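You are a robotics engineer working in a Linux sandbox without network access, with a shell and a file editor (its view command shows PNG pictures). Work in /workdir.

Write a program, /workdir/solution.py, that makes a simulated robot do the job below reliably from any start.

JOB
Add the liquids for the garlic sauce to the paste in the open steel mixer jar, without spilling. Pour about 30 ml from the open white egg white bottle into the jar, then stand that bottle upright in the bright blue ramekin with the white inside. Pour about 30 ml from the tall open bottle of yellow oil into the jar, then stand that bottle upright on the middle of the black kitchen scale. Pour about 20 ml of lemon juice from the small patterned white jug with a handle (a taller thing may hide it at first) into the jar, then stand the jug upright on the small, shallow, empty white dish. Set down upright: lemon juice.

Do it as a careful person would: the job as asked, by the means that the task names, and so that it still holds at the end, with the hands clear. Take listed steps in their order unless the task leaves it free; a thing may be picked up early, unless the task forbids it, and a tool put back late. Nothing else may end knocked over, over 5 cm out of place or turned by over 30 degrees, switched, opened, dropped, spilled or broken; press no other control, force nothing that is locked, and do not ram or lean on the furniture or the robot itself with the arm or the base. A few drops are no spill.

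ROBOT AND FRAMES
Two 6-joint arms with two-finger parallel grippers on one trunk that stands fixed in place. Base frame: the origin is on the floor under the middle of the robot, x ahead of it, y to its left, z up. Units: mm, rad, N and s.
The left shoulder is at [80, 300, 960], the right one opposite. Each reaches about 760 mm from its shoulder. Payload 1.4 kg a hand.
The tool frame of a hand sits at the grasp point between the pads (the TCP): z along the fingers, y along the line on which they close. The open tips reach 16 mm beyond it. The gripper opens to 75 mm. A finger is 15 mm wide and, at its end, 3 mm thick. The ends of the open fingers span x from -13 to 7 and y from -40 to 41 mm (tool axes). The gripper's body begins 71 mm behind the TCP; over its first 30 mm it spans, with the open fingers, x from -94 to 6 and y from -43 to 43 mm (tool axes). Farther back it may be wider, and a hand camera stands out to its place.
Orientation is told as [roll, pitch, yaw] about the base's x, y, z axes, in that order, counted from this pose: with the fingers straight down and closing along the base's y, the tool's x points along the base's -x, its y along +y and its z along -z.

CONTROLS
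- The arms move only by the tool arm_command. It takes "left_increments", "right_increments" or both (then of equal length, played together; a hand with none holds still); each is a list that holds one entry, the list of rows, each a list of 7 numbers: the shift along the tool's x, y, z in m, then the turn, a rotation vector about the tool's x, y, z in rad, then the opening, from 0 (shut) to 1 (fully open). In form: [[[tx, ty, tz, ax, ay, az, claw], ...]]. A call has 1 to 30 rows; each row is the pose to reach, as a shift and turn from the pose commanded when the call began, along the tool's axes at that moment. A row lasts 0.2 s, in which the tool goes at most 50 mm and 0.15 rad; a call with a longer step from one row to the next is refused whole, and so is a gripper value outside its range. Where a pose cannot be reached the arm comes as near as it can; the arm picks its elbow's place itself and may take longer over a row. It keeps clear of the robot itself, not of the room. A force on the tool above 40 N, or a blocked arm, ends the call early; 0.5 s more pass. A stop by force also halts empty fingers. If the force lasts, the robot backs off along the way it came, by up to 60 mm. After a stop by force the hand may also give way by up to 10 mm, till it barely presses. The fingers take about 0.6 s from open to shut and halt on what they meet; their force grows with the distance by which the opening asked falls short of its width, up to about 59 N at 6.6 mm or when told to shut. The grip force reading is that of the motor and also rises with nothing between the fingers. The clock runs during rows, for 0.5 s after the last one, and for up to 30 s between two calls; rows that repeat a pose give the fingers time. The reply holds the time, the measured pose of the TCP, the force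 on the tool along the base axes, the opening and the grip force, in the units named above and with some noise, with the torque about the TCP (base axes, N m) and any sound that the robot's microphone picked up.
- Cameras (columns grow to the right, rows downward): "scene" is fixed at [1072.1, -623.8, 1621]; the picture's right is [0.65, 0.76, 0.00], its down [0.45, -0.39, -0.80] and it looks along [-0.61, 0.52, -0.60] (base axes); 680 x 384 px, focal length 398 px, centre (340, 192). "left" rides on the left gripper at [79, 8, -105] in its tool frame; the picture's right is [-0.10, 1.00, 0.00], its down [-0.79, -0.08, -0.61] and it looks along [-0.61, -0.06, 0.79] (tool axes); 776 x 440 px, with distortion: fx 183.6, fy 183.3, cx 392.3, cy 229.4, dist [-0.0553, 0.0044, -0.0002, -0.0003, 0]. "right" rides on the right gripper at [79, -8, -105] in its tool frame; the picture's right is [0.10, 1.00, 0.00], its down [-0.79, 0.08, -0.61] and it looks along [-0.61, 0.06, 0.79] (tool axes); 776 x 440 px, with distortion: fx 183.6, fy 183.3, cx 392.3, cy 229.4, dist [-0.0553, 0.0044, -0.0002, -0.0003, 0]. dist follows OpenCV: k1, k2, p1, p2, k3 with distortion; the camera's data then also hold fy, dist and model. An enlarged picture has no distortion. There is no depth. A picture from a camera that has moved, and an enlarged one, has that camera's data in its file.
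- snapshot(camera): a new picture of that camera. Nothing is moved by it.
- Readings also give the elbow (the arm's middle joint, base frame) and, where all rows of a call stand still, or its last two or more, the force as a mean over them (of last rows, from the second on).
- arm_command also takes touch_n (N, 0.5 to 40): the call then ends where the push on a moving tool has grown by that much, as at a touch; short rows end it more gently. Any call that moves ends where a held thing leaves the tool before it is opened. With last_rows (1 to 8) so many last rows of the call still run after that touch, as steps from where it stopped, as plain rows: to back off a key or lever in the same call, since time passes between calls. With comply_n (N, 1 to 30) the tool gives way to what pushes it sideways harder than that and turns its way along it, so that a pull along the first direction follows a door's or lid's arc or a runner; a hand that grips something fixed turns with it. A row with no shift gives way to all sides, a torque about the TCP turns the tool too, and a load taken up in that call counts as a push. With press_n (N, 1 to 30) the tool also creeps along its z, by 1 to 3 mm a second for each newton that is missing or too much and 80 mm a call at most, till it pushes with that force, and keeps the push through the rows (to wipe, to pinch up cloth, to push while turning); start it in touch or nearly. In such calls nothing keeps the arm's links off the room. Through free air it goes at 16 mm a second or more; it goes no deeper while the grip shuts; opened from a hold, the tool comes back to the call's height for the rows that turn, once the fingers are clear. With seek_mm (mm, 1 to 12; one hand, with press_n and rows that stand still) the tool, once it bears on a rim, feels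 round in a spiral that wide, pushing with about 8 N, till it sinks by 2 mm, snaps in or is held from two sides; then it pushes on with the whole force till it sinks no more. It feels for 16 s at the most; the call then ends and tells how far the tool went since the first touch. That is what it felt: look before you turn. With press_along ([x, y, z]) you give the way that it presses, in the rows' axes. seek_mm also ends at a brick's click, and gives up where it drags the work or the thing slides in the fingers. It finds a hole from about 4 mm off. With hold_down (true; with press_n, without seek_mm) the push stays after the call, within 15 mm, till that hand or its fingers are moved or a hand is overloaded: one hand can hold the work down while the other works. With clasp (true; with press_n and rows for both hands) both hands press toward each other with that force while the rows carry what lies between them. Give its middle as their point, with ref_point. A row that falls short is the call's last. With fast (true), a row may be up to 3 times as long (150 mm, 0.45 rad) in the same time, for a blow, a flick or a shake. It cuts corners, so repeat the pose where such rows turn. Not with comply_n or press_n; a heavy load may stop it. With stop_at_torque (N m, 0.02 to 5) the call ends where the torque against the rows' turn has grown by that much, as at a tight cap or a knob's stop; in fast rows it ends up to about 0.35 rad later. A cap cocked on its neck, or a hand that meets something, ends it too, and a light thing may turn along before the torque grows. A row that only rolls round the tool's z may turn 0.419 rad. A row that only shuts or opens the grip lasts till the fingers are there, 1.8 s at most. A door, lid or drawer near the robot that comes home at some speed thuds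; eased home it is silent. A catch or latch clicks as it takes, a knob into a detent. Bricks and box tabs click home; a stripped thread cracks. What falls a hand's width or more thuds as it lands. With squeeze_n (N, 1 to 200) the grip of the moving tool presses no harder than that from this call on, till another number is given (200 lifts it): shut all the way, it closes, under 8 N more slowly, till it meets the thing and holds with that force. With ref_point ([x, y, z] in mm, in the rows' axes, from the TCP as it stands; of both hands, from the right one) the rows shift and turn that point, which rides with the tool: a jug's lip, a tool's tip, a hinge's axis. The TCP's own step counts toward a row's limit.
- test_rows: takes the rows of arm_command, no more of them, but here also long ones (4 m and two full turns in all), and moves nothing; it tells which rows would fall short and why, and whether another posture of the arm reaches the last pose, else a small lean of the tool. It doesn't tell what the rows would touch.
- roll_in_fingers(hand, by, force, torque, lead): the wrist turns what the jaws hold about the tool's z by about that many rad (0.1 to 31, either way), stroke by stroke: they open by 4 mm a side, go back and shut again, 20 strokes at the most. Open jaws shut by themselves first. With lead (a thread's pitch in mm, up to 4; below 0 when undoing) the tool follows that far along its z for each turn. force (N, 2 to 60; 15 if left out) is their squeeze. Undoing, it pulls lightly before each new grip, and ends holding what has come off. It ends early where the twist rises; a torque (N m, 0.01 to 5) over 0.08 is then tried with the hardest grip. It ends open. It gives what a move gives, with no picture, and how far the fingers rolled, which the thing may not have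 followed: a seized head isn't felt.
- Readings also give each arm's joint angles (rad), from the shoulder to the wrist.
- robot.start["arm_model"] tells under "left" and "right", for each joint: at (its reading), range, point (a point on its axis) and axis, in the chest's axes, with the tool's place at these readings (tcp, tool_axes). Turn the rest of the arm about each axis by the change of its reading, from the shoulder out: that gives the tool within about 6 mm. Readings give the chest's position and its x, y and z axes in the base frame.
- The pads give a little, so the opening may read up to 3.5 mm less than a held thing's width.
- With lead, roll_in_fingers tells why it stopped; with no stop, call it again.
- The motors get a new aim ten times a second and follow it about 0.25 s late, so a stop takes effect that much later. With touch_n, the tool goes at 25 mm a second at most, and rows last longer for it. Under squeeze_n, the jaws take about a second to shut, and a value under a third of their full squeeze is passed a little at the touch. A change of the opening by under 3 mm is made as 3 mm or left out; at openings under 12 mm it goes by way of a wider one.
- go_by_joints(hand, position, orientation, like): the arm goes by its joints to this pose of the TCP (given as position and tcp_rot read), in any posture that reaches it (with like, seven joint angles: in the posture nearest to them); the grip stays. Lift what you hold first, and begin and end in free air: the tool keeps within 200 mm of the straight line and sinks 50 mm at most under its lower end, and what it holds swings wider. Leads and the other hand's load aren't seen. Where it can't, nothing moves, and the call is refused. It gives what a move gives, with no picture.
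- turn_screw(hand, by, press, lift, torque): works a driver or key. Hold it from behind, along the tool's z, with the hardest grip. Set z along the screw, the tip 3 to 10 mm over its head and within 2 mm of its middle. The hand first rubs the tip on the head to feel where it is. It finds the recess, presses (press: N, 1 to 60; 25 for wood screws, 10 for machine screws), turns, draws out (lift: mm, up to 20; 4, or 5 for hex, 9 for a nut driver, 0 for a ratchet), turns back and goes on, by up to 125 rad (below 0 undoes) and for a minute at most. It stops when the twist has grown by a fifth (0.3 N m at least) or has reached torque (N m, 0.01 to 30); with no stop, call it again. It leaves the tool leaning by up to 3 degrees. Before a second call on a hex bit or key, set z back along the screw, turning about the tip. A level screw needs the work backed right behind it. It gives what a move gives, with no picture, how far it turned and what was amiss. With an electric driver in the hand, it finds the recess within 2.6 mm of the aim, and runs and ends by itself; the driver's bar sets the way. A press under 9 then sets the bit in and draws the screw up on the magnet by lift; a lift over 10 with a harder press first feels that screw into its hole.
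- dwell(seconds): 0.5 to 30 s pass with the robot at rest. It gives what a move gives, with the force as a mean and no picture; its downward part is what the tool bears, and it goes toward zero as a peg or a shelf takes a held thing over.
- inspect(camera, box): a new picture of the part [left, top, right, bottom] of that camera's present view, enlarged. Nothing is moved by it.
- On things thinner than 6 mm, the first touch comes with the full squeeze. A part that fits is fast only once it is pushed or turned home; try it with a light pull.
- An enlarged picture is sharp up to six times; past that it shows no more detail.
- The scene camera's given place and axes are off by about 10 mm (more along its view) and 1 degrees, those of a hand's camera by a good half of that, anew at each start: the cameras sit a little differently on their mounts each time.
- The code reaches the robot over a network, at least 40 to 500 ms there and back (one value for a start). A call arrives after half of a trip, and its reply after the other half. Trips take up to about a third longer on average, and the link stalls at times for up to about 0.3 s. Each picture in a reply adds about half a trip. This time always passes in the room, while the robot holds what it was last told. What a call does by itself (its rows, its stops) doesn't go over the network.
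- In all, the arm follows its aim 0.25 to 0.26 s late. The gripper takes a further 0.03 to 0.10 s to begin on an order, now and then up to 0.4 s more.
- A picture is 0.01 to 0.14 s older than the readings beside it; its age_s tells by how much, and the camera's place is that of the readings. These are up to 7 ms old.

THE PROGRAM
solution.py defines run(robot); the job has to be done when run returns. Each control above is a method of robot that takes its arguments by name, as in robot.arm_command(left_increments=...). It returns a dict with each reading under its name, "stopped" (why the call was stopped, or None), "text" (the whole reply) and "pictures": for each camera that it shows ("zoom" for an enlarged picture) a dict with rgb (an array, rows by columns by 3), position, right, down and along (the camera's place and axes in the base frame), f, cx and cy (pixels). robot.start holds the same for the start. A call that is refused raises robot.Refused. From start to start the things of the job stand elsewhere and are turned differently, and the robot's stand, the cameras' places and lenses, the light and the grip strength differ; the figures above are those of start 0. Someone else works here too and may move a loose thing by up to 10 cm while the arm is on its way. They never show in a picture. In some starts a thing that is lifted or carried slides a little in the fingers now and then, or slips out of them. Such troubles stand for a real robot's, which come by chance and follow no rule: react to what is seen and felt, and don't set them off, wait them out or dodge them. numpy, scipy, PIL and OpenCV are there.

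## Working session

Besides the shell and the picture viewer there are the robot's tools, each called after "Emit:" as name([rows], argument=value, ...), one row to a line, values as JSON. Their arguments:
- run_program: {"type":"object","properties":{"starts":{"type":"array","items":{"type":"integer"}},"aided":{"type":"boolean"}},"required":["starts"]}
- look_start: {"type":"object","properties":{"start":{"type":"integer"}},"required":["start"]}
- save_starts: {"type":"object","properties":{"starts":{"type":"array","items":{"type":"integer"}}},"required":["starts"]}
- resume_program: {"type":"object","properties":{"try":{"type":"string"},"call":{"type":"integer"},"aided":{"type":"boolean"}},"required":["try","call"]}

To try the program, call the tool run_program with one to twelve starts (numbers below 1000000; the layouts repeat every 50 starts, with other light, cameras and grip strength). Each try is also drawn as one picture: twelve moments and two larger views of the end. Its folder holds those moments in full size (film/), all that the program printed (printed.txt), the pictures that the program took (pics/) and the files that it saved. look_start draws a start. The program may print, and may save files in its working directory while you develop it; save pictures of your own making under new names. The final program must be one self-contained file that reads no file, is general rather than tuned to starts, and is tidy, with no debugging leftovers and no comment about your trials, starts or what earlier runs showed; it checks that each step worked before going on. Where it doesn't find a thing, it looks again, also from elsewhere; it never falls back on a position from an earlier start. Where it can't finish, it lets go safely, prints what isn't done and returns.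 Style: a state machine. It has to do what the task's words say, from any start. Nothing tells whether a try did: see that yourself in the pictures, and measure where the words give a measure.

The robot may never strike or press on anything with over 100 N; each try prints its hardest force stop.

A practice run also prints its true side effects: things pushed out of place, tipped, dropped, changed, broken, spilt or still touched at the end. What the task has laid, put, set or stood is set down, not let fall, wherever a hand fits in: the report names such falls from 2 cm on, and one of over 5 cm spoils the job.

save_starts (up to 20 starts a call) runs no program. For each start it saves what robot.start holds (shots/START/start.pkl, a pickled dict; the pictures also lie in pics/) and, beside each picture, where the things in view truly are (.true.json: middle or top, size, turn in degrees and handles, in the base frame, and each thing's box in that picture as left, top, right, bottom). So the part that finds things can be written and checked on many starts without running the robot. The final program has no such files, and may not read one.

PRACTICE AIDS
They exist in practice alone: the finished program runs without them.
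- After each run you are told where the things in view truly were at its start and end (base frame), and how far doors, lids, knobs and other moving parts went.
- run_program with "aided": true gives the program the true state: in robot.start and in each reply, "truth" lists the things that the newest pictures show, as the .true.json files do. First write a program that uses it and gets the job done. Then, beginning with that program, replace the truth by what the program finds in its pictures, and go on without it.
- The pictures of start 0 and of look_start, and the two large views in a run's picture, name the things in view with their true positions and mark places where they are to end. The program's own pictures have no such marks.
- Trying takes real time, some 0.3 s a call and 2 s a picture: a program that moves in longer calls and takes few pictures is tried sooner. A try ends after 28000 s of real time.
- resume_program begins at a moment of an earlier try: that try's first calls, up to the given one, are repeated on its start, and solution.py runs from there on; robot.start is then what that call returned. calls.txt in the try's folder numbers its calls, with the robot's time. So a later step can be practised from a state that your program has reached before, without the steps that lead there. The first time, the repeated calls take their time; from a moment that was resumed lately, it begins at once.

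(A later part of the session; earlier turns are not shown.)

```bash
cd /workdir; cat src/30_vision.py src/35_search.py
```

```text
# ---------------------------------------------------------------- pictures

def remap(image, uv):
    flat = uv.reshape(len(uv), -1, 2).astype(np.float32)
    values = cv2.remap(image, flat, None, cv2.INTER_LINEAR, borderMode=cv2.BORDER_REPLICATE)
    return values.reshape(uv.shape[:-1] + image.shape[2:])


def blurred(image, sigma):
    return cv2.GaussianBlur(image, (0, 0), sigma)


class View:
    """A picture with the pose of its camera, as told and as corrected, and each arm's joint angles and opening."""

    def __init__(self, picture, camera, postures):
        self.camera, self.postures, self.rgb = camera, postures, np.asarray(picture['rgb'])
        self.level, self.fingers, self.age = None, None, picture.get('age_s', 0.0)
        self.focal = np.array([picture['f'], picture.get('fy') or picture['f']], float)
        self.centre = np.array([picture['cx'], picture['cy']], float)
        self.dist = picture.get('dist')
        axes = np.array([picture['right'], picture['down'], picture['along']]).T
        self.pose = self.told = pose(turn(turn_of(axes)), picture['position'])
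        self.size = np.array(self.rgb.shape[1::-1])
        red, green, blue = np.moveaxis(np.log(self.rgb.astype(np.float32) + 24), -1, 0)
        self.tones = np.dstack([(red + green + blue) / 3, red - green, (red + green) / 2 - blue])
        self.kept = {}
        self.screen([])

    @property
    def eye(self):
        return self.pose[:3, 3]

    def distortion(self, x, y):
        k1, k2, p1, p2, k3 = self.dist
        r2 = x * x + y * y
        gain = r2 * (k1 + r2 * (k2 + r2 * k3))
        return np.stack([x * gain + 2 * p1 * x * y + p2 * (r2 + 2 * x * x),
                         y * gain + 2 * p2 * x * y + p1 * (r2 + 2 * y * y)], -1)

    def pixels_of_local(self, local):
        xy = np.clip(local[..., :2] / np.maximum(local[..., 2:], 1.0), -6, 6)
        if self.dist is not None:
            xy = xy + self.distortion(xy[..., 0], xy[..., 1])
        return self.centre + self.focal * xy

    def pixels(self, points):
        return self.pixels_of_local((points - self.eye) @ self.pose[:3, :3])

    def rays(self, uv):
        """Unit rays through pixels, in the camera's axes."""
        xy = seen = (uv - self.centre) / self.focal
        for _ in range(0 if self.dist is None else 20):
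            xy = seen - self.distortion(xy[..., 0], xy[..., 1])
        return unit(np.concatenate([xy, np.ones_like(xy[..., :1])], -1))

    def pixels_per_mm(self, point):
        across = np.linalg.svd((point - self.eye)[None])[2][1:]
        return max(0.1, np.linalg.norm(self.pixels(point + across) - self.pixels(point), axis=1).mean())

    def screen(self, bodies):
        """Note how far the view is free, given the convex bodies that stand in it."""
        self.depth = np.full(self.rgb.shape[:2], np.inf, np.float32)
        bodies = [(points - self.eye) @ self.pose[:3, :3] for points in bodies]
        for distance, local in sorted(((np.linalg.norm(b.mean(0)), b) for b in bodies), key=lambda pair: -pair[0]):
            ahead = local[local[:, 2] > 0.3 * np.linalg.norm(local, axis=1)]
            if len(ahead) > 2:
                cv2.fillConvexPoly(self.depth, cv2.convexHull(self.pixels_of_local(ahead).astype(np.int32)), float(distance))

    def cell_of(self, uv):
        column, row = np.moveaxis(np.clip(uv + 0.5, 0, self.size - 1).astype(int), -1, 0)
        return row, column

    def shows(self, points, uv=None):
        uv = self.pixels(points) if uv is None else uv
        inside = ((uv > 2) & (uv < self.size - 3)).all(-1)
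        return inside & (self.depth[self.cell_of(uv)] > np.linalg.norm(points - self.eye, axis=-1))

    def sample(self, uv, sigma):
        """The tones at these pixels, smoothed."""
        flat, margin = uv.reshape(-1, 2), 3 * sigma + 2
        low = np.clip(flat.min(0) - margin, 0, self.size - 2).astype(int)
        high = np.clip(flat.max(0) + margin, low + 2, self.size).astype(int)
        return remap(blurred(self.tones[low[1]:high[1], low[0]:high[0]], sigma), uv - low)

    def edge_map(self, tolerance, stride):
        """How clearly an edge of each of eight directions passes each pixel, over what clutter would give, in percent."""
        soft = blurred(self.tones, max(0.7, tolerance / 3)) * np.float32([1, 1.3, 1.3])
        gx, gy = (cv2.Sobel(soft, -1, dx, 1 - dx, scale=0.125) for dx in (1, 0))
        xx, yy, xy = (np.einsum('ijk,ijk->ij', a, b) for a, b in ((gx, gx), (gy, gy), (gx, gy)))
        size, angle = np.sqrt(np.hypot(xx - yy, 2 * xy)), np.arctan2(2 * xy, xx - yy) / 2
        grid = np.dstack(np.meshgrid(*(np.arange(n, dtype=np.float32) for n in self.size)))
        step = np.dstack([np.cos(angle), np.sin(angle)])
        crest = (size >= remap(size, grid + step)) & (size > remap(size, grid - step))
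        strength = crest * size ** 2 / (size ** 2 + np.float32(0.014) ** 2)
        layers = []
        for k in range(8):
            layer = strength * np.exp(5 * (np.cos(2 * angle - np.float32(k * math.pi / 4)) - 1))
            near = np.minimum(blurred(layer, tolerance) * (2.5 * tolerance), 1)
            layers.append((near - 0.7 * cv2.blur(near, (int(9 * tolerance),) * 2))[::stride, ::stride])
        return (100 * np.dstack(layers) - 8).astype(np.int8)

    def edge_support(self, points, normals, tolerance):
        grade = int(np.clip(round(math.log(tolerance / 1.3, 1.7)), 0, 3))
        stride = max(grade, 1)
        if grade not in self.kept:
            self.kept[grade] = self.edge_map(1.3 * 1.7 ** grade, stride)
        uv, layer = self.pixels(points), np.round(azimuth(normals) * 8 / math.pi).astype(int) % 8
        row, column = self.cell_of(uv + (stride - 1) / 2)
        return self.kept[grade][row // stride, column // stride, layer] * self.shows(points, uv) / 100

    def normals(self, points, directions, inwards):
        """The pixels of edge points and the unit normals there, pointing to the cue's side."""
        uv = self.pixels(points)
        tangent = self.pixels(points + 0.5 * directions) - uv
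        normal = unit(np.stack([-tangent[..., 1], tangent[..., 0]], -1))
        flip = ((self.pixels(points + 0.5 * inwards) - uv) * normal).sum(-1, keepdims=True) < 0
        return uv, np.where(flip, -normal, normal)


def level_with_room(view, reach):
    """The camera's true axes, as the room's straight lines tell them, and their information matrix."""
    grey = (np.sqrt(cv2.cvtColor(view.rgb, cv2.COLOR_RGB2GRAY) / 255.0) * 255).astype(np.uint8)
    found = cv2.createLineSegmentDetector(cv2.LSD_REFINE_STD, 0.8, 0.6, 1.0).detect(grey)[0]
    lines = np.zeros((0, 2, 2)) if found is None else found.reshape(-1, 2, 2).astype(float)
    lines = lines[(np.linalg.norm(lines[:, 0] - lines[:, 1], axis=1) > 12) & np.isinf(view.depth[view.cell_of(lines.mean(1))])]
    length = np.linalg.norm(lines[:, 0] - lines[:, 1], axis=1)
    ends = view.rays(lines) @ view.pose[:3, :3].T
    planes = unit(np.cross(ends[:, 0], ends[:, 1]))
    noise = (0.004 + 0.35 / length)[:, None] * np.sqrt(np.maximum(1 - unit(ends.sum(1)) ** 2, 0.02))
    steps = np.arange(-reach, reach + 1e-6, 1.1 * DEG)
    trials = turn(np.stack(np.meshgrid(steps, steps, steps), -1).reshape(-1, 3)).astype(np.float32)
    misfit = (planes.astype(np.float32) @ trials.transpose(0, 2, 1)) ** 2 / (noise ** 2 + 0.008 ** 2).astype(np.float32)
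    R = trials[np.argmax(np.exp(-0.5 * misfit.min(2)) @ length)].astype(float)
    for k in range(12):
        turned, spread = planes @ R.T, np.hypot(noise, 0.008 * 0.6 ** k)
        axis = np.abs(turned / spread).argmin(1)
        spread = spread[np.arange(len(axis)), axis]
        error = turned[np.arange(len(axis)), axis] / spread
        slope = np.cross(turned, np.eye(3)[axis]) / spread[:, None]
        weighted = slope.T * np.exp(-0.5 * (error / 1.5) ** 2)
        information = weighted @ slope + np.eye(3) / 0.1 ** 2
        R = turn(-np.linalg.solve(information, weighted @ error)) @ R
    return turn(turn_of(R)) @ view.pose[:3, :3], information


# ---------------------------------------------------------------- fitting shapes to pictures

WINDOW = 9


def edge_peaks(view, uv, normals, cues, widths, spacing):
    """Strength and place (in steps of spacing) of the edges met along each normal."""
    margin = 4
    steps = np.arange(-WINDOW - margin - 1, WINDOW + margin + 2)
    tangents = normals[:, ::-1] * [1, -1]
    grid = (uv[:, None, None] + spacing * (steps[:, None, None] * normals[:, None, None]
                                           + np.array([-1.5, 0, 1.5])[:, None] * tangents[:, None, None]))
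    samples = view.sample(grid, max(0.6, 0.5 * spacing))
    profile, middle = samples.mean(2), np.arange(margin, len(steps) - margin)
    change = profile[:, middle + 1] - profile[:, middle - 1]
    edge = np.where(cues.any(1)[:, None], (change * cues[:, None]).sum(2), np.linalg.norm(change, axis=2))
    gap = np.clip(np.round(widths / spacing + 1), 2, margin).astype(int)[:, None]
    tone, rows = (profile * cues[:, None]).sum(2), np.arange(len(uv))[:, None]
    before, after = tone[:, middle] - tone[rows, middle - gap], tone[:, middle] - tone[rows, middle + gap]
    line = np.where(np.minimum(before, after) > -0.3 * np.maximum(before, after), (before + after) / 2, 0)
    response = np.maximum(np.where(widths[:, None] > 0, line, edge), 0)
    lengthwise = np.linalg.norm(samples[:, middle, 2] - samples[:, middle, 0], axis=2)
    strength = response ** 2 / (response ** 2 + 1.5 * lengthwise ** 2 + 0.03 ** 2)
    strength *= 0.7 + 0.3 * response / np.maximum(response.max(1, keepdims=True), 1e-6)
    low, mid, high = response[:, :-2], response[:, 1:-1], response[:, 2:]
    place = np.arange(-WINDOW, WINDOW + 1) + np.clip((high - low) / np.maximum(4 * mid - 2 * low - 2 * high, 1e-6), -0.5, 0.5)
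    return strength[:, 1:-1] * ((mid >= low) & (mid > high)), place


def weight_of(information, slack):
    """The matrix that scales an error to standard deviations, allowing for some slack besides."""
    slack = np.asarray(slack, float)
    size, axes = np.linalg.eigh(information * np.outer(slack, slack))
    size = np.maximum(size, 0)
    return np.sqrt(size / (1 + size))[:, None] * axes.T / slack


class Match:
    """A shape fitted to one view: its pose, how well its edges agree, the share in sight, and its information."""

    def __init__(self, view, found, score=0.0, seen=0.0, information=np.zeros((6, 6))):
        self.view, self.score, self.seen = view, score, seen
        self.local = inv(view.pose) @ found
        self.weight = weight_of(information, [1.5, 1.5, 1.5, 0.5 * DEG, 0.5 * DEG, 2 * DEG])

    @property
    def pose(self):
        return self.view.pose @ self.local


def best_shift(strength, slopes, prior):
    """The step, over a grid of the three best told directions, that lays most edges on peaks."""
    whiten = np.linalg.cholesky(np.linalg.inv(prior))
    _, size, axes = np.linalg.svd(slopes @ whiten, full_matrices=False)
    size = size[:3] / math.sqrt(len(slopes))
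    counts = np.minimum(np.round(2.5 * size / 0.7), [9, 9, 4])
    grid = np.stack(np.meshgrid(*[np.arange(-n, n + 1) * 0.7 / s for n, s in zip(counts, size)]), -1).reshape(-1, 3)
    trials = grid @ axes[:3] @ whiten.T
    wide = np.pad(strength, ((0, 0), (2, 2)))
    wide = np.maximum(wide, 0.75 * np.maximum(np.roll(wide, 1, 1), np.roll(wide, -1, 1)))
    index = np.clip(np.round(trials @ slopes.T).astype(int) + WINDOW + 2, 0, wide.shape[1] - 1)
    return trials[np.argmax(wide[np.arange(len(slopes)), index].mean(1) - 0.008 * (grid ** 2).sum(1))]


def fit(view, shape, start, spread, reach=10.0, turned_part=True):
    """Fit a shape's edges to a view. spread: how far each of the six freedoms may be off; reach: mm to search."""
    prior = np.diag(1 / np.maximum(spread, 1e-4) ** 2)
    scale = view.pixels_per_mm(apply(start, [0, 0, shape.height / 2]))
    finest = max(1.0, 0.55 * scale)
    T = start
    for level, spacing in enumerate(np.geomspace(max(finest, reach * scale / (WINDOW - 2)), finest, 3)):
        rows = shape.edges(apply(inv(T), view.eye), max(2.5, 3.0 / scale), turned_part=turned_part)
        points = apply(T, rows[:, :3])
        uv, normals = view.normals(points, rows[:, 3:6] @ T[:3, :3].T, rows[:, 6:9] @ T[:3, :3].T)
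        keep = view.shows(points, uv)
        if keep.sum() < 12:
            return Match(view, start)
        rows, points, uv, normals = rows[keep], points[keep], uv[keep], normals[keep]
        strength, place = edge_peaks(view, uv, normals, rows[:, 9:12], rows[:, 12] * scale, spacing)
        slopes = np.stack([((view.pixels(points + 0.1 * axis) - uv) * normals).sum(1) for axis in (X, Y, Z)], 1) * 10 / spacing
        slopes = np.c_[slopes, np.cross(points - T[:3, 3], slopes)]
        step = best_shift(strength, slopes, prior) if level == 0 else np.zeros(6)
        noise = max(2.0, math.sqrt(len(rows) / 25))
        for sigma in 1.8, 1.4, 1.1, 0.9, 0.9:
            error = place - (slopes @ step)[:, None]
            weights = strength * np.exp(-0.5 * (error / sigma) ** 2)
            pick = np.arange(len(rows)), weights.argmax(1)
            weighted = slopes.T * weights[pick] / (0.4 * noise) ** 2
            information = weighted @ slopes
            step = step + np.linalg.solve(information + prior, weighted @ error[pick] - prior @ (difference(T, start) + step))
        T = nudged(T, step)
    return Match(view, T, weights[pick].mean(), keep.mean(), information)


# ---------------------------------------------------------------- searching the counter

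# Tones against the counter's own: their mean, their spread, and how much finding them speaks for a thing.
COLOURS = {'white': ((-0.2, 0, 0), (0.45, 0.07, 0.12), 0.0), 'black': ((-1.25, 0.02, 0), (0.45, 0.08, 0.13), 0.7),
           'yellow': ((-0.5, 0.09, 0.42), (0.4, 0.09, 0.2), 0.7), 'blue': ((-0.95, -0.17, -0.42), (0.4, 0.13, 0.17), 0.7)}
CELL = 6.0
WORKTOP = np.stack(np.meshgrid(np.arange(270, 840, CELL), np.arange(-560, 560, CELL), [COUNTER], indexing='ij'), -1)[:, :, 0]
# How far a shape may be moved to fit a view: shifts in mm, turns in rad.
ROUGHLY = np.array([9, 9, 6, 0.4 * DEG, 0.4 * DEG, 0])
CLOSELY = np.array([4, 4, 2.5, 0.3 * DEG, 0.3 * DEG, 0])
NEARBY = np.array([6, 6, 2.5, 0.4 * DEG, 0.4 * DEG, 0])
IN_FINGERS = np.array([5, 5, 5, 3 * DEG, 3 * DEG, 0])
TURNING = np.array([0, 0, 0, 0, 0, 5 * DEG])


def counter_tone(view):
    if 'counter' not in view.kept:
        points = WORKTOP[::3, ::3].reshape(-1, 3)
        tones = view.sample(view.pixels(points), 1.0)[view.shows(points)]
        view.kept['counter'] = np.median(tones[tones[:, 0] >= np.median(tones[:, 0])], 0) if len(tones) else np.array([5.4, 0, 0])
    return view.kept['counter']


def colour_support(view, shape, places):
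    """Whether a view has the thing's colours where it would show them, standing at each of these places."""
    total = np.zeros(len(places))
    for colour, radius, z in shape.paint:
        points = places + polar(radius, azimuth(view.eye - places), z)
        uv, (mean, spread, worth) = view.pixels(points), COLOURS[colour]
        misfit = ((view.sample(uv, 1.4) - counter_tone(view) - mean) / spread) ** 2
        total += np.minimum(2 * np.exp(-0.25 * misfit.sum(1)) - 1.2, worth) * view.shows(points, uv)
    return total / len(shape.paint)


def prospect(view, shape, places, yaw):
    """How well a view's edges agree with the thing standing at each of these places."""
    score, R = np.zeros(len(places)), rot(Z, yaw)
    tiles = np.floor(places[:, :2] / 130) @ [100, 1]
    probes = np.vstack([Z * shape.height, polar(0.6 * shape.span, np.arange(4) * math.pi / 2, shape.height / 4)])
    in_sight = view.shows(places[:, None] + probes).any(1)
    for tile in np.unique(tiles[in_sight]):
        inside = (tiles == tile) & in_sight
        middle = places[inside].mean(0)
        rows = shape.edges((view.eye - middle) @ R, (shape.span + shape.height / 3) / 6, turned_part=not shape.round)
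        points = rows[:, :3] @ R.T
        normals = view.normals(middle + points, rows[:, 3:6] @ R.T, rows[:, 6:9] @ R.T)[1]
        tolerance = (3.0 if shape.round else 5.0) * view.pixels_per_mm(middle)
        score[inside] = view.edge_support(places[inside, None] + points, normals, tolerance).sum(1) / max(len(rows), 1)
    return score


def turn_support(view, shape, T, angles):
    """How well a view agrees with the thing's handle, spout or display at each of these turns."""
    blocks = []
    for k, turned in enumerate(T @ pose(rot(Z, angles))):
        rows = shape.edges(apply(inv(turned), view.eye), 4.0, round_part=False)
        vectors = (rows[:, :9].reshape(-1, 3, 3) @ turned[:3, :3].T).reshape(-1, 9)
        blocks.append(np.c_[vectors, rows[:, 9:], np.full(len(rows), k)])
    rows = np.vstack(blocks)
    rows[:, :3] += T[:3, 3]
    rows = rows[view.shows(rows[:, :3])]
    if not len(rows):
        return np.zeros(len(angles))
    scale = view.pixels_per_mm(T[:3, 3])
    uv, normals = view.normals(rows[:, :3], rows[:, 3:6], rows[:, 6:9])
    strength, place = edge_peaks(view, uv, normals, rows[:, 9:12], rows[:, 12] * scale, max(1.0, 1.3 * scale))
    support = (strength * np.exp(-0.5 * (place / 1.3) ** 2)).max(1)
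    return np.bincount(rows[:, 13].astype(int), support - 0.3, len(angles))


def likely_poses(views, shape, allowed, blur, count):
    """The best poses for a thing, each as a list with the pose within blur cells that each view likes best."""
    window = np.ones((2 * blur + 1,) * 2, np.uint8)
    colours = np.full((len(views),) + allowed.shape, -1, np.float32)
    colours[:, allowed] = [0.25 * colour_support(view, shape, WORKTOP[allowed]) for view in views]
    yaws = np.arange(1 if shape.round else 18) * 10 * DEG
    if not shape.round:
        allowed = allowed & (colours.sum(0) >= np.sort(colours.sum(0), None)[-1500])
    maps = np.repeat(colours[None], len(yaws), 0)
    maps[:, :, allowed] += [[prospect(view, shape, WORKTOP[allowed], yaw) for view in views] for yaw in yaws]
    total = np.array([sum(cv2.dilate(layer, window) + 0.3 * layer for layer in layers) for layers in maps])
    total[:, ~allowed] = -np.inf
    for _ in range(count):
        k, i, j = np.unravel_index(np.argmax(total), total.shape)
        near = np.s_[max(i - blur, 0):i + blur + 1, max(j - blur, 0):j + blur + 1]
        cells = WORKTOP[near].reshape(-1, 3)
        cost = 0.004 * np.linalg.norm(cells - WORKTOP[i, j], axis=1)
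        yield [pose(rot(Z, yaws[k]), cells[np.argmax(layer[near].ravel() - cost)]) for layer in maps[k]]
        alike = np.cos(2 * (yaws - yaws[k])) > 0
        total[alike[:, None, None] & (np.linalg.norm(WORKTOP - WORKTOP[i, j], axis=2) < shape.span)] = -np.inf
```

```bash
cd /workdir; cat src/40_world.py src/50_rig.py
```

```text
# ---------------------------------------------------------------- calibration and what stands where

# An arm's errors: six joint offsets, a shift, and its camera's shift and turn on the mount.
ARM_SPREAD = np.r_[np.array([0.7, 0.5, 1.0, 2.5, 2.2, 3.5]) * DEG, [15] * 3, [5] * 3, [0.7 * DEG] * 3]
SCENE_SPREAD = np.r_[[12] * 3, [1.2 * DEG] * 3]
# Scores of a fit that may be, and that surely is, the thing.
LIKELY, SURE = 0.33, 0.42


def joint_angles(readings, hand):
    return np.delete(readings[hand + '_joint angles'], 2)


class Calibration:
    """What the readings miss: the errors of each arm and of the scene camera."""

    def __init__(self, start):
        self.errors = {'left': np.zeros(15), 'right': np.zeros(15), 'scene': np.zeros(6)}
        self.home = {hand: joint_angles(start, hand) for hand in SIDE}
        self.mount = {hand: inv(forward(hand, self.home[hand])) @ View(start['pictures'][hand], hand, {}).told for hand in SIDE}

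    def chain(self, hand, q):
        T, links = chain(hand, q + self.errors[hand][:6])
        return shift(self.errors[hand][6:9]) @ T, links + self.errors[hand][6:9]

    def tool(self, hand, q):
        return self.chain(hand, q)[0]

    def joints(self, hand, T):
        """The readings at which the tool truly is at T, and the angle that they leave to the nearest limit."""
        q, spare = inverse(hand, shift(-self.errors[hand][6:9]) @ T)
        q = q - self.errors[hand][:6]
        return q, np.minimum(spare, np.minimum(inverse(hand, forward(hand, q))[1], room_in_range(q)))

    def camera_in_hand(self, hand):
        return nudged(self.mount[hand], self.errors[hand][9:])

    def camera(self, view):
        if view.camera == 'scene':
            return nudged(view.told, self.errors['scene'])
        return self.tool(view.camera, view.postures[view.camera][0]) @ self.camera_in_hand(view.camera)

    def arm_parts(self, hand, q, opening):
        T, links = self.chain(hand, q)
        return [apply(T, part) for part in hand_parts(hand, opening)] + link_parts(links)

    def robot_parts(self, view):
        parts = [part for hand, posture in view.postures.items() for part in self.arm_parts(hand, *posture)]
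        return [part for part in parts if np.linalg.norm(part - view.eye, axis=1).min() > 25]

    def take_bearings(self, view):
        """Measure how a wide view lies to the room's lines, and where it has its own fingers."""
        view.pose = self.camera(view)
        if view.camera != 'scene':
            q, opening = view.postures[view.camera]
            match = fit(view, finger_outline(opening), self.tool(view.camera, q), np.r_[6, 6, 6, [DEG] * 3], 14)
            view.fingers = match.local[:3, 3] if match.score > 0.55 else None
        view.screen(self.robot_parts(view))
        axes, information = level_with_room(view, (4 if view.camera == 'scene' else 11) * DEG)
        view.level = axes, weight_of(information, [0.2 * DEG] * 3)

    def adjust(self, views, things):
        """Solve for all errors and the things' places at once."""
        def misfit(x):
            self.errors = dict(left=x[:15], right=x[15:30], scene=x[30:36])
            for view in views:
                view.pose = self.camera(view)
            rows = [x[:36] / np.r_[ARM_SPREAD, ARM_SPREAD, SCENE_SPREAD]]
            rows += [(self.tool(hand, q) - forward(hand, q))[:3, 3] / 5 for hand, q in self.home.items()]
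            measured = [view.level[1] @ turn_of(view.pose[:3, :3] @ view.level[0].T) for view in views if view.level]
            measured += [(inv(self.camera_in_hand(view.camera))[:3, 3] - view.fingers) / 0.8
                         for view in views if view.fingers is not None]
            for thing, place in zip(things, x[36:].reshape(-1, 3)):
                measured += list(thing.misfit(place))
            return np.concatenate(rows + [damped(row) for row in measured])

        start = np.concatenate([*self.errors.values(), *(thing.place for thing in things)])
        scale = np.r_[ARM_SPREAD, ARM_SPREAD, SCENE_SPREAD, [10, 10, 0.1] * len(things)]
        x = least_squares(misfit, start, x_scale=scale, ftol=1e-3, max_nfev=20).x
        misfit(x)
        for thing, place in zip(things, x[36:].reshape(-1, 3)):
            thing.pose = standing(place)


def damped(error):
    """An error in standard deviations, scaled so that a gross one weighs little."""
    size = (error ** 2).sum(-1, keepdims=True) / 16 + 1e-9
    return error * np.sqrt(np.log1p(size) / size)


def standing(place):
    return pose(rot(Z, place[2]), [place[0], place[1], COUNTER])


class Thing:
    def __init__(self, name):
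        self.name, self.shape = name, SHAPES[name]
        self.pose, self.matches = None, []

    @property
    def place(self):
        return np.r_[self.pose[:2, 3], azimuth(self.pose[:3, 0])]

    def parts(self):
        return [apply(self.pose, part) for part in self.shape.parts]

    def misfit(self, place):
        errors = difference(np.array([match.pose for match in self.matches]), standing(place))
        return np.einsum('nij,nj->ni', [match.weight for match in self.matches], errors)

    def settle(self, matches):
        """Stand the thing where these matches have it."""
        self.matches = matches
        self.pose = max(matches, key=lambda match: match.score * match.seen).pose
        self.pose = standing(least_squares(lambda place: damped(self.misfit(place)).ravel(), self.place, x_scale=[10, 10, 0.1]).x)


def evidence(shape, matches):
    return sum((match.score - 0.28) * match.seen + 0.2 * min(colour_support(match.view, shape, match.pose[None, :3, 3])[0], 0)
               for match in matches)


class World:
    """The things found so far, and the means to find them."""

    def __init__(self, start):
        self.calibration = Calibration(start)
        self.things = {name: Thing(name) for name in SHAPES}

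    def others(self, *but):
        return [thing for thing in self.things.values() if thing.pose is not None and thing not in but]

    def screen(self, views, thing):
        """Note what may hide a thing in these views. Round things count from their near side."""
        parts = [(part, min(other.shape.radius, 35)) for other in self.others(thing) for part in other.parts()]
        for view in views:
            view.screen([part + near * unit(view.eye - part) for part, near in parts] + self.calibration.robot_parts(view))

    def candidates(self, thing, views, allowed, blur):
        spread = (ROUGHLY if blur > 1 else CLOSELY) + (0 if thing.shape.round else TURNING)
        for starts in likely_poses(views, thing.shape, allowed, blur, 5):
            matches = [fit(view, thing.shape, start, spread, turned_part=not thing.shape.round) for view, start in zip(views, starts)]
            yield [match for match in matches if match.seen > 0.25]

    def find(self, thing, views, blur=1, near=None, least=0.55):
        """Search the counter, or the part of it near a place, for a thing."""
        self.screen(views, thing)
        allowed = np.ones(WORKTOP.shape[:2], bool) if near is None else np.linalg.norm(WORKTOP - near, axis=2) < 135
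        for other in self.others(thing):
            if other.pose[2, 3] < COUNTER + 25:
                allowed &= np.linalg.norm(WORKTOP[..., :2] - other.pose[:2, 3], axis=2) > 0.7 * (other.shape.span + thing.shape.span)
        matches = max(self.candidates(thing, views, allowed, blur), key=lambda matches: evidence(thing.shape, matches))
        self.note('find', thing.name, evidence(thing.shape, matches), [match.score for match in matches])
        if evidence(thing.shape, matches) < least or max(match.score for match in matches) < SURE:
            return False
        thing.settle([match for match in matches if match.score > LIKELY])
        return True

    def note(self, *words):  # dev
        pass  # dev

    def spot(self, thing, view, spread=NEARBY, reach=10):
        """Fit a thing in one view, close to where it is thought to be."""
        self.screen([view], thing)
        return fit(view, thing.shape, thing.pose, spread + thing.shape.turnable * TURNING, reach)

    def stays(self, thing, views):
        """Whether a thing is where it was, as far as these views tell. If they show it nearby, it is put there."""
        matches = [match for match in (self.spot(thing, view) for view in views) if match.seen > 0.25]
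        self.note('stays', thing.name, evidence(thing.shape, matches), [match.score for match in matches], [match.seen for match in matches])
        if sum((match.score - SURE) * match.seen for match in matches) >= 0:
            return True
        before = thing.pose[:3, 3]
        if not self.find(thing, views, near=before, least=max(0.22, evidence(thing.shape, matches) + 0.1)):
            return max(match.score for match in matches) > LIKELY
        self.refine(thing, views)
        return np.linalg.norm(thing.pose[:2, 3] - before[:2]) < 10

    def refine(self, thing, views):
        """Fit a found thing anew, with its turn."""
        self.screen(views, thing)
        start, shape = thing.pose, thing.shape
        if shape.turnable:
            angles = np.arange(0, 360, 6 if shape.round else 180) * DEG
            centres = {match.view: match.pose[:3, 3] for match in thing.matches}
            support = sum(turn_support(view, shape, pose(start[:3, :3], centres.get(view, start[:3, 3])), angles) for view in views)
            start = start @ pose(rot(Z, angles[np.argmax(support)]))
        matches = [fit(view, shape, start, CLOSELY + shape.turnable * TURNING, 7) for view in views]
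        matches = [match for match in matches if match.seen > 0.25 and match.score > LIKELY]
        if matches:
            thing.settle(matches)


# ---------------------------------------------------------------- moving the arms and taking pictures

ROW_TIME = 0.2
MM_PER_STEP = np.array([1, 1, 1, 200, 200, 200])    # how far the hand's parts go for a shift or turn of the tool
JOINT_FRICTION = np.array([0.24, 0.28, 0.4, 0.42, 0.39, 0.3]) * DEG
JOINT_STIFFNESS = np.array([45, 45, 110, 10, 10, 11]) * 1000.0
COMMAND_RANGE = JOINT_RANGE + [0.012, -0.012] + np.outer(np.arange(6) == 2, [FOREARM_BEND + 0.05, 0])
BRISK, STEADY, SLOW, CREEP = (200.0, 0.62), (140.0, 0.5), (50.0, 0.25), (50.0, 0.1)


class Failed(Exception):
    """A step did not work."""


def densely(poses):
    """A path through these poses in small steps."""
    legs = [between(A, B, 2 + int(np.abs(difference(B, A) * MM_PER_STEP).max() / 15))
            for A, B in zip(poses, poses[1:])]
    return np.concatenate([legs[0][:1]] + [leg[1:] for leg in legs])


def timed(path, pace):
    """The poses along a path, one for each row, easing in and out."""
    steps = difference(path[1:], path[:-1])
    durations = np.maximum(*(np.linalg.norm(part, axis=1) / speed for part, speed in zip(np.hsplit(steps, 2), pace))) + 1e-6
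    ends = np.cumsum(durations)
    count = math.ceil(ends[-1] / ROW_TIME)
    count += min(count - 1, 2)
    rates = np.minimum(np.minimum(np.arange(1, count + 1), np.arange(count, 0, -1)), 3)
    times = np.cumsum(rates) / rates.sum() * ends[-1]
    k = np.minimum(np.searchsorted(ends, times), len(steps) - 1)
    return nudged(path[k], steps[k] * (1 + (times - ends[k]) / durations[k])[:, None])


class Arm:
    """One arm: its readings, what it holds, and what its soft joints need on top of a wanted posture."""

    def __init__(self, hand, calibration, readings):
        self.hand, self.calibration = hand, calibration
        self.read(readings)
        self.command, self.opening = forward(hand, self.q), FULL_OPENING
        self.last_way, self.bias = np.zeros(6), np.zeros(6)
        self.held, self.in_hand, self.weight = None, np.eye(4), 0.0

    def read(self, readings):
        self.q, self.width = joint_angles(readings, self.hand), readings[self.hand + '_gripper_width']

    @property
    def tool(self):
        return self.calibration.tool(self.hand, self.q)

    def joints(self, T):
        return self.calibration.joints(self.hand, T)

    def parts(self):
        return self.calibration.arm_parts(self.hand, self.q, self.width)

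    def sag(self, q):
        """How far each joint gives under one newton at the middle of the held thing."""
        middle = apply(self.in_hand, [0, 0, 0.38 * self.held.shape.height]) if self.held else np.zeros(3)
        height = apply(forward(self.hand, q[..., None, :] + 1e-3 * np.r_[np.zeros((1, 6)), np.eye(6)]), middle)[..., 2]
        return (height[..., 1:] - height[..., :1]) / 1e-3 / JOINT_STIFFNESS

    def commands(self, poses, weight):
        """The poses to command so that the tool goes through the given ones, its load changing to weight at the start."""
        q = self.joints(densely([self.tool, *poses]))[0]
        ways = [self.last_way]
        for step in np.diff(q, axis=0):
            ways.append(np.clip(ways[-1] + step / (0.1 * DEG), -1, 1))
        self.last_way, self.weight = ways[-1], weight
        wanted = np.clip(q + JOINT_FRICTION * ways + weight * self.sag(q) + self.bias, *COMMAND_RANGE.T)
        return np.concatenate([self.command[None], forward(self.hand, wanted)])

    def swing_to(self, q):
        """The poses on the way to a posture if each joint turns evenly."""
        return list(self.calibration.tool(self.hand, np.linspace(self.q, q, 12)[1:]))

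    def learn(self):
        """Put down what the joints lack of their command to the load first, and the rest to a bias."""
        lack = inverse(self.hand, self.command)[0] - self.q - JOINT_FRICTION * self.last_way
        sag = self.sag(self.q)
        if self.weight > 0:
            self.weight = max(0.1, lack @ sag / (sag @ sag))
        self.bias = lack - self.weight * sag


class Rig:
    """The robot: moves, grips and pictures."""

    def __init__(self, robot):
        self.robot, self.time = robot, robot.start['t']
        self.began = self.pause = 0.0
        self.world = World(robot.start)
        self.arms = {hand: Arm(hand, self.world.calibration, robot.start) for hand in SIDE}

    def other(self, arm):
        return next(other for other in self.arms.values() if other is not arm)

    def play(self, rows):
        """Command a list of poses for each of one or both arms."""
        length = max(map(len, rows.values()))
        for first in range(0, length, 30):
            call = {}
            for arm, poses in rows.items():
                poses = poses[np.minimum(np.arange(first, min(first + 30, length)), len(poses) - 1)]
                steps = inv(arm.command) @ poses
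                claw = np.full(len(poses), arm.opening / FULL_OPENING)
                call[arm.hand + '_increments'] = [np.c_[steps[:, :3, 3] / 1000, turn_of(steps[:, :3, :3]), claw].tolist()]
                arm.command = poses[-1]
            before, duration = self.time, ROW_TIME * len(poses) + 0.5
            self.take(self.robot.arm_command(**call), rows)
            self.began, self.pause = self.time - duration, self.time - duration - before

    def read(self, reply):
        self.time = reply['t']
        for arm in self.arms.values():
            arm.read(reply)
            if arm.held:
                arm.held.pose = arm.tool @ arm.in_hand

    def take(self, reply, moved):
        self.read(reply)
        short = any(arm.hand + ' hand out of reach' in reply['text'] for arm in moved)
        if reply['stopped'] or short:
            for arm in moved:
                self.stay(arm)
            raise Failed(reply['stopped'] or 'a pose was out of reach')

    def stay(self, arm):
        """A call that ends early leaves the commanded pose unknown: command one that keeps the arm where it is."""
        arm.weight, arm.bias = arm.weight * (arm.width > 10), np.zeros(6)
        q = arm.q + arm.weight * arm.sag(arm.q)
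        T = arm.command = forward(arm.hand, q)
        angles = Rotation.from_matrix(T[:3, :3] * [-1, 1, -1]).as_euler('xyz')
        try:
            self.read(self.robot.go_by_joints(hand=arm.hand, position=T[:3, 3].tolist(), orientation=angles.tolist(),
                                              like=np.insert(q, 2, 0).tolist()))
        except self.robot.Refused:
            arm.command = forward(arm.hand, arm.q)

    def move(self, arm, poses, pace=STEADY, weight=None):
        self.move_all({arm: poses}, pace, weight)

    def move_all(self, paths, pace=BRISK, weight=None):
        self.play({arm: timed(arm.commands(poses, arm.weight if weight is None else weight), pace) for arm, poses in paths.items()})
        for arm in paths:
            arm.learn()

    def nudge(self, arm, start, goal, pace):
        """Move on by the step between two poses, leaving the allowances for load and friction as they are."""
        q = inverse(arm.hand, arm.command)[0] + arm.joints(goal)[0] - arm.joints(start)[0]
        self.play({arm: timed(np.array([arm.command, forward(arm.hand, np.clip(q, *COMMAND_RANGE.T))]), pace)})

    def settle(self, arm, T, within=2.0):
        for _ in range(3):
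            if np.linalg.norm(difference(arm.tool, T) * [1, 1, 1, 120, 120, 120]) < within:
                break
            self.move(arm, [T], SLOW)

    def grip(self, arm, opening):
        arm.opening = opening
        self.play({arm: np.array([arm.command] * 4)})

    def view(self, picture, camera):
        view = View(picture, camera, {hand: (arm.q, arm.width) for hand, arm in self.arms.items()})
        view.pose = self.world.calibration.camera(view)
        return view

    def picture(self, camera):
        return self.view(self.robot.snapshot(camera=camera)['pictures'][camera], camera)

    def enlarged(self, wide, pixels):
        """A new, enlarged picture of the part of a wide view that has these pixels."""
        low = np.clip(pixels.min(0), 0, wide.size - 20)
        high = np.clip(pixels.max(0), low + 19, wide.size - 1)
        reply = self.robot.inspect(camera=wide.camera, box=[*map(float, low), *map(float, high)])
        return self.view(reply['pictures']['zoom'], wide.camera)
```

```bash
cd /workdir; sed -n '1,8p;58,$p' src/60_plan.py
```

```text
# ---------------------------------------------------------------- planning

AMPLE = 35.0
STANDOFF = 85.0
OVERSHOOT = 26.0    # how far the open fingers go past the jug to turn its handle away


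@dataclass
# Where a vessel's foot rests on each of the goals, in the goal's frame.
SEATS = {'ramekin': (0, 0, 8), 'scale': (17, 0, 18), 'dish': (0, 0, 8)}


def raised(T, height):
    return shift(0, 0, height) @ T


def drawn_back(T, distance):
    return T @ shift(0, 0, -distance)


def inward(arm, T):
    return unit((arm_base(arm.hand) - T[:3, 3]) * [1, 1, 0])


def lift_off(arm, T, goal):
    """The poses that lift a thing off the counter, or out of its goal."""
    if np.linalg.norm(T[:2, 3] - goal.pose[:2, 3]) < 45:
        return [raised(T, 50)]
    return [raised(T, 10), shift(35 * Z + 10 * inward(arm, T)) @ T]


class Space:
    """Tells how much room an arm has, with a given thing in its hand, among the things and the other arm."""

    def __init__(self, rig, arm, but=(), held=None, in_hand=None, opening=FULL_OPENING, also=()):
        self.arm, self.held, self.in_hand, self.opening = arm, held, in_hand, opening
        stands = [arm_base(hand) + circle(55, z) for hand in SIDE for z in range(-100, 51, 15)]
        parts = [part for thing in rig.world.others(held, *but) for part in thing.parts()]
        self.obstacles = cKDTree(np.vstack([*stands, *parts, *rig.other(arm).parts(), *also]))
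        self.hand = np.vstack(hand_parts(arm.hand, opening))
        self.load = apply(in_hand, np.vstack(held.shape.parts)[::2]) if held else np.zeros((0, 3))

    def distance(self, points):
        return self.obstacles.query(points, distance_upper_bound=AMPLE + 45)[0].min(-1)

    def room(self, poses):
        """The least gap at each pose, up to AMPLE; below 0 where the arm can't take the pose."""
        q, spare = self.arm.joints(poses)
        if spare.min() < -0.03:
            return np.minimum(spare * 100, -1)
        links = self.arm.calibration.chain(self.arm.hand, q)[1]
        forearm = np.linspace(links[:, 1], links[:, 2], 8, axis=1)
        hand = apply(poses, self.hand)
        gaps = [self.distance(np.concatenate([hand, apply(poses, self.load)], 1)), hand[..., 2].min(1) - COUNTER + 12,
                self.distance(np.concatenate([forearm, links[:, 3:]], 1)) - 38, 16 + spare * 200]
        return np.minimum(np.min(gaps, 0), AMPLE)

    def room_along(self, poses):
        return self.room(densely(poses)).min()

    def route(self, start, goal):
        """The poses to go through: straight if there is room, else rising and drawing in on the way."""
        def aside(T, rise, draw):
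            return shift(Z * max(0, rise - T[2, 3]) + draw * inward(self.arm, T)) @ T

        ends = self.room(np.array([start, goal]))
        options = [] if self.held else [[start, *self.arm.swing_to(self.arm.joints(goal)[0])]]
        for rise in 0, *np.arange(min(start[2, 3], goal[2, 3]) + 50, 1330, 50):
            for draw_start, draw_goal in (0, 0), (90, 0), (0, 90), (90, 90):
                options.append([start, aside(start, rise, 0), aside(start, rise, draw_start),
                                aside(goal, rise, draw_goal), aside(goal, rise, 0), goal])
                options.append([start, aside(start, rise, draw_start), aside(goal, rise, draw_goal), goal])
        options.sort(key=lambda poses: np.linalg.norm(np.diff(np.array(poses)[:, :3, 3], axis=0), axis=1).sum())
        best = -np.inf, None
        for poses in options:
            path = densely(poses)
            apart = [np.linalg.norm(path[:, :3, 3] - T[:3, 3], axis=1) for T in (start, goal)]
            wanted = np.minimum(np.minimum(*(room - 3 + 0.08 * far for room, far in zip(ends, apart))), 25)
            room = self.room(path)
            if (room >= wanted).all() and room.min() > 0:
                return poses[1:]
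            best = max(best, (room.min() + 0.1 * (room - wanted).min(), poses), key=lambda pair: pair[0])
        return best[1][1:] if best[0] > 9 else self.detour(start, goal, np.clip(ends.min() - 2, 1, 9))

    def detour(self, start, goal, least):
        """Grow ways from both ends through poses picked at random, till two of them meet."""
        dice, trees = np.random.default_rng(0), ([[start]], [[goal]])
        for _ in range(900):
            via = nudged(dice.choice(between(start, goal)), dice.uniform([-160, -140, 0, 0, 0, -0.7], [30, 140, 160, 0, 0, 0.7]))
            if self.room(via[None])[0] > least + 4:
                for tree in trees:
                    ways = sorted(tree, key=lambda way: 40 * len(way) + np.linalg.norm(difference(way[-1], via) * MM_PER_STEP))
                    tree += itertools.islice((way + [via] for way in ways[:3] if self.room_along([way[-1], via]) > least), 1)
                if all(tree[-1][-1] is via for tree in trees):
                    return trees[0][-1][1:] + trees[1][-1][-2::-1]
        return None


class Pour:
    """One way to tip a held vessel over the jar: toward a bearing, over the place of its rim that lies at spin."""

    def __init__(self, space, jar, bearing, spin, nearer, gap):
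        self.space, self.jar, self.vessel = space, jar, VESSELS[space.held.name]
        self.bearing, self.spin, self.nearer, self.gap = bearing, spin, nearer, gap
        self.lip = polar(self.vessel.lip[0], spin, self.vessel.lip[1])

    def tools(self, tilts):
        """The tool's poses at these tilts: the lip comes over the jar before anything can run, as low as clears its rim."""
        space, rim, tilts = self.space, self.jar.pose[:3, 3] + Z * self.jar.shape.height, np.asarray(tilts, float)
        short = self.nearer + 130 * np.maximum(1 - tilts / self.vessel.dry_tilt, 0)
        lip = rim + polar(self.vessel.lead, self.bearing) + short[:, None] * inward(space.arm, self.jar.pose)
        axes = rot(Z, self.bearing) @ rot(Y, tilts * DEG) @ rot(Z, -self.spin)
        T = pose(axes, lip - axes @ self.lip) @ inv(space.in_hand)
        points = apply(T, np.vstack([space.hand, space.load])) - rim
        beyond = np.clip(np.hypot(points[..., 0], points[..., 1]) - self.jar.shape.radius - 18, 0, 70)
        T[:, 2, 3] += (self.gap - points[..., 2] - beyond).max(1)
        return T

    def tool(self, tilt):
        return self.tools([tilt])[0]

    def stream_gap(self, hand):
        """How far the falling liquid passes from a tree of points on the hand."""
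        fall = np.arange(0, 120, 3.0)[:, None]
        axes = rot(Y, np.linspace(self.vessel.steepest - 24, self.vessel.steepest - 6, 3) * DEG) @ rot(Z, -self.spin)
        stream = np.vstack([throw * np.sqrt(fall) * X - fall * Z for throw in (0, 2.5)]) @ axes + self.lip
        return hand.query(apply(self.space.in_hand, stream.reshape(-1, 3)))[0].min()

    def parts(self, tilt):
        """Points on the arm and the vessel at this tilt."""
        arm, T = self.space.arm, self.tool(tilt)
        vessel = [apply(T @ self.space.in_hand, part) for part in self.space.held.shape.parts]
        return arm.calibration.arm_parts(arm.hand, arm.joints(T)[0], 60) + vessel

    def lip_at(self, T):
        return apply(T @ self.space.in_hand, self.lip)


def looking_from(arm, eye, target):
    """The tool's pose at which its camera is at eye and has the target in the clear, under the fingers."""
    sight = unit(target - eye)
    axes = heading(azimuth(sight), math.asin(-sight[2]) + 3 * DEG)
    return pose(axes, eye - axes @ arm.calibration.mount[arm.hand][:3, 3])


def watching_pose(rig, arm, pour, tried):
    """Where the free hand sees most of the stream against the jar's inside, away from the poses already tried."""
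    vessel, rim = pour.vessel, pour.jar.pose[:3, 3] + Z * pour.jar.shape.height
    swept = [part for tilt in np.linspace(vessel.dry_tilt, vessel.steepest - 4, 5) for part in pour.parts(tilt)]
    space = Space(rig, arm, also=swept + pour.parts(0) + pour.parts(vessel.dry_tilt / 2))
    in_the_way = cKDTree(np.vstack(swept + [part for thing in rig.world.others(pour.space.held, pour.jar) for part in thing.parts()]))
    stream = np.r_[pour.lip_at(pour.tool(vessel.steepest - 14))[:2], rim[2]] + np.arange(-64, 45, 4)[:, None] * Z
    homeward = azimuth(arm_base(arm.hand) - rim)
    best = -np.inf, None
    for swing, rise, distance in itertools.product(np.arange(-50, 51, 10) * DEG, np.array([18, 26, 34, 42]) * DEG, (300, 360, 420)):
        eye = rim + distance * polar(math.cos(rise), homeward + swing, math.sin(rise))
        T, rays = looking_from(arm, eye, rim), unit(eye - stream)
        in_mouth = np.linalg.norm(stream + rays * (rim[2] - stream[:, 2:]) / rays[:, 2:] - rim, axis=1) < 60
        sight_lines = stream[:, None] + rays[:, None] * np.arange(-60, 260, 8)[:, None]
        seen = 4 * np.count_nonzero(in_mouth & (in_the_way.query(sight_lines, distance_upper_bound=20)[0].min(1) > 19))
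        room = space.room(T[None])[0]
        cost = 0.02 * distance + 4 * abs(swing) + sum(12 for other in tried if np.linalg.norm(other[:3, 3] - T[:3, 3]) < 90)
        best = max(best, (room - 40 * (room < 18) + 0.7 * min(seen, 48) - cost, T), key=lambda pair: pair[0])
        if best[1] is T:  # dev
            watching_pose.last = f'w{seen}/{swing / DEG:.0f}/{rise / DEG:.0f}/{distance}/r{room:.0f}'  # dev
    return best[1]


def handle_bearing(thing):
    return azimuth(-thing.pose[:3, 0])


def best_pour(space, jar):
    """The best way to pour and its merit."""
    vessel, hand = VESSELS[space.held.name], space.arm.hand
    tilts = np.r_[0, vessel.dry_tilt / 2, np.linspace(vessel.dry_tilt, vessel.steepest, 5)]
    fingers = cKDTree(np.vstack(hand_parts(hand, space.opening, 4)))
    ahead = azimuth(inv(space.in_hand)[:3, 2])
    outward = azimuth(jar.pose[:3, 3] - arm_base(hand))
    options = []
    for side, aside in itertools.product((1, -1), vessel.asides):
        spin = ahead + side * aside * DEG
        if not space.held.shape.tubes or abs(wrap(spin - math.pi)) > 50 * DEG:
            wetting = 0.6 * max(0, 18 - Pour(space, jar, 0, spin, 0, 0).stream_gap(fingers)) + 0.2 * abs(aside - vessel.asides[0])
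            crossing = side * SIDE[hand] > 0
            wanted_gap = vessel.gap if crossing or aside > 65 else 20
            for swing, nearer, gap in itertools.product(np.arange(-45, 46, 15) * DEG, (0, 15, 26, 36, 44), (20, 14, 33, 45)):
                cost = wetting + 4 * abs(swing) + vessel.crossing * crossing + 0.003 * nearer ** 2 + 0.2 * abs(gap - wanted_gap)
                options.append((cost, Pour(space, jar, outward + side * (math.pi / 2 + swing), spin, nearer, gap)))
    best = -np.inf, None
    for cost, pour in sorted(options, key=lambda option: option[0]):
        if 20 - cost > best[0] and space.arm.joints(pour.tool(vessel.dry_tilt))[1] > 0:
            poses = pour.tools(tilts)
            room, load = space.room(poses).min(), apply(poses, space.load) - jar.pose[:3, 3]
            behind = np.max(load[..., 0] - 60, where=load[..., 2] < jar.shape.height + 45, initial=0)
            best = max(best, (min(room, 20) - cost - 0.08 * behind - 30 * (room < 8), pour), key=lambda pair: pair[0])
    return best


def seat_of(goal):
    return apply(goal.pose, SEATS[goal.name])


def best_placing(rig, arm, thing, in_hand, goal):
    """The best pose of the vessel on its goal and its merit."""
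    carrying = Space(rig, arm, (goal,), thing, in_hand, 60)
    leaving = Space(rig, arm, (thing, goal))
    seat = seat_of(goal)
    outward = azimuth(seat - arm_base(arm.hand))
    best = -np.inf, None
    for swing in sorted(np.arange(-80, 81, 10) * DEG, key=abs):
        if AMPLE - 8 * abs(swing) > best[0]:
            stand = pose(rot(Z, outward + swing - azimuth(inv(in_hand)[:3, 2])), seat)
            T = stand @ inv(in_hand)
            room = min(carrying.room_along([raised(T, 80), T]), leaving.room_along([T, drawn_back(T, 65)]))
            best = max(best, (room - 8 * abs(swing), stand), key=lambda pair: pair[0])
    return best


def pushed_handle(thing, bearing, overshoot):
    """The jug's pose once the open fingers have gone this far past it, and by what angle they have turned its handle."""
    off = wrap(handle_bearing(thing) - bearing)
    push = abs(off) - (58 - 0.6 * overshoot) * DEG
    if not thing.shape.tubes or push < 0 or abs(off) > 160 * DEG:
        return thing.pose, 0.0
    return shift(rot(Z, bearing) @ [8 * push, 12 * push * np.sign(off), 0]) @ thing.pose @ pose(rot(Z, -np.sign(off) * push)), push


def best_grip(rig, arm, thing, errand):
    """The best grip for what is left of the errand with a vessel, as (merit, bearing, height, dip)."""
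    vessel, things = VESSELS[thing.name], rig.world.things
    space = Space(rig, arm, (thing,))
    outward = azimuth(thing.pose[:3, 3] - arm_base(arm.hand))
    options = []
    for rank, (height, dip) in enumerate(vessel.grips):
        for swing in np.arange(-70, 71, 5) * DEG:
            T = grip_pose(thing, outward + swing, height, dip)
            turned, push = pushed_handle(thing, outward + swing, OVERSHOOT / 2)
            path = [drawn_back(T, STANDOFF), T, shift(turned[:3, 3] - thing.pose[:3, 3]) @ T, *lift_off(arm, T, things[vessel.goal])]
            room = min(space.room_along(path), 24)
            cost = 6 * abs(swing) + 9 * push + 50 * (push > 75 * DEG) + 30 * (room < 6)
            options.append((room - cost, rank, (outward + swing, height, dip), inv(T) @ pose(turned[:3, :3], thing.pose[:3, 3])))
    best = -np.inf, 0.0, 0.0, 0.0
    for rank in range(len(vessel.grips)):
        merit, _, grip, in_hand = max((option for option in options if option[1] == rank), key=lambda option: option[0])
        if merit - rank > best[0]:
            carrying = Space(rig, arm, (), thing, in_hand, 2 * thing.shape.radius_at(grip[1]))
            pouring = best_pour(carrying, things['jar'])[0] if 'pour' in errand else 20
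            placing = best_placing(rig, arm, thing, in_hand, things[vessel.goal])[0]
            best = max(best, (merit - rank + pouring - 20 + min(placing - 20, 0), *grip))
    return best


def grip_pose(thing, bearing, height, dip):
    return pose(heading(bearing, dip * DEG), thing.pose[:3, 3] + polar(-VESSELS[thing.name].ahead, bearing, height))
```

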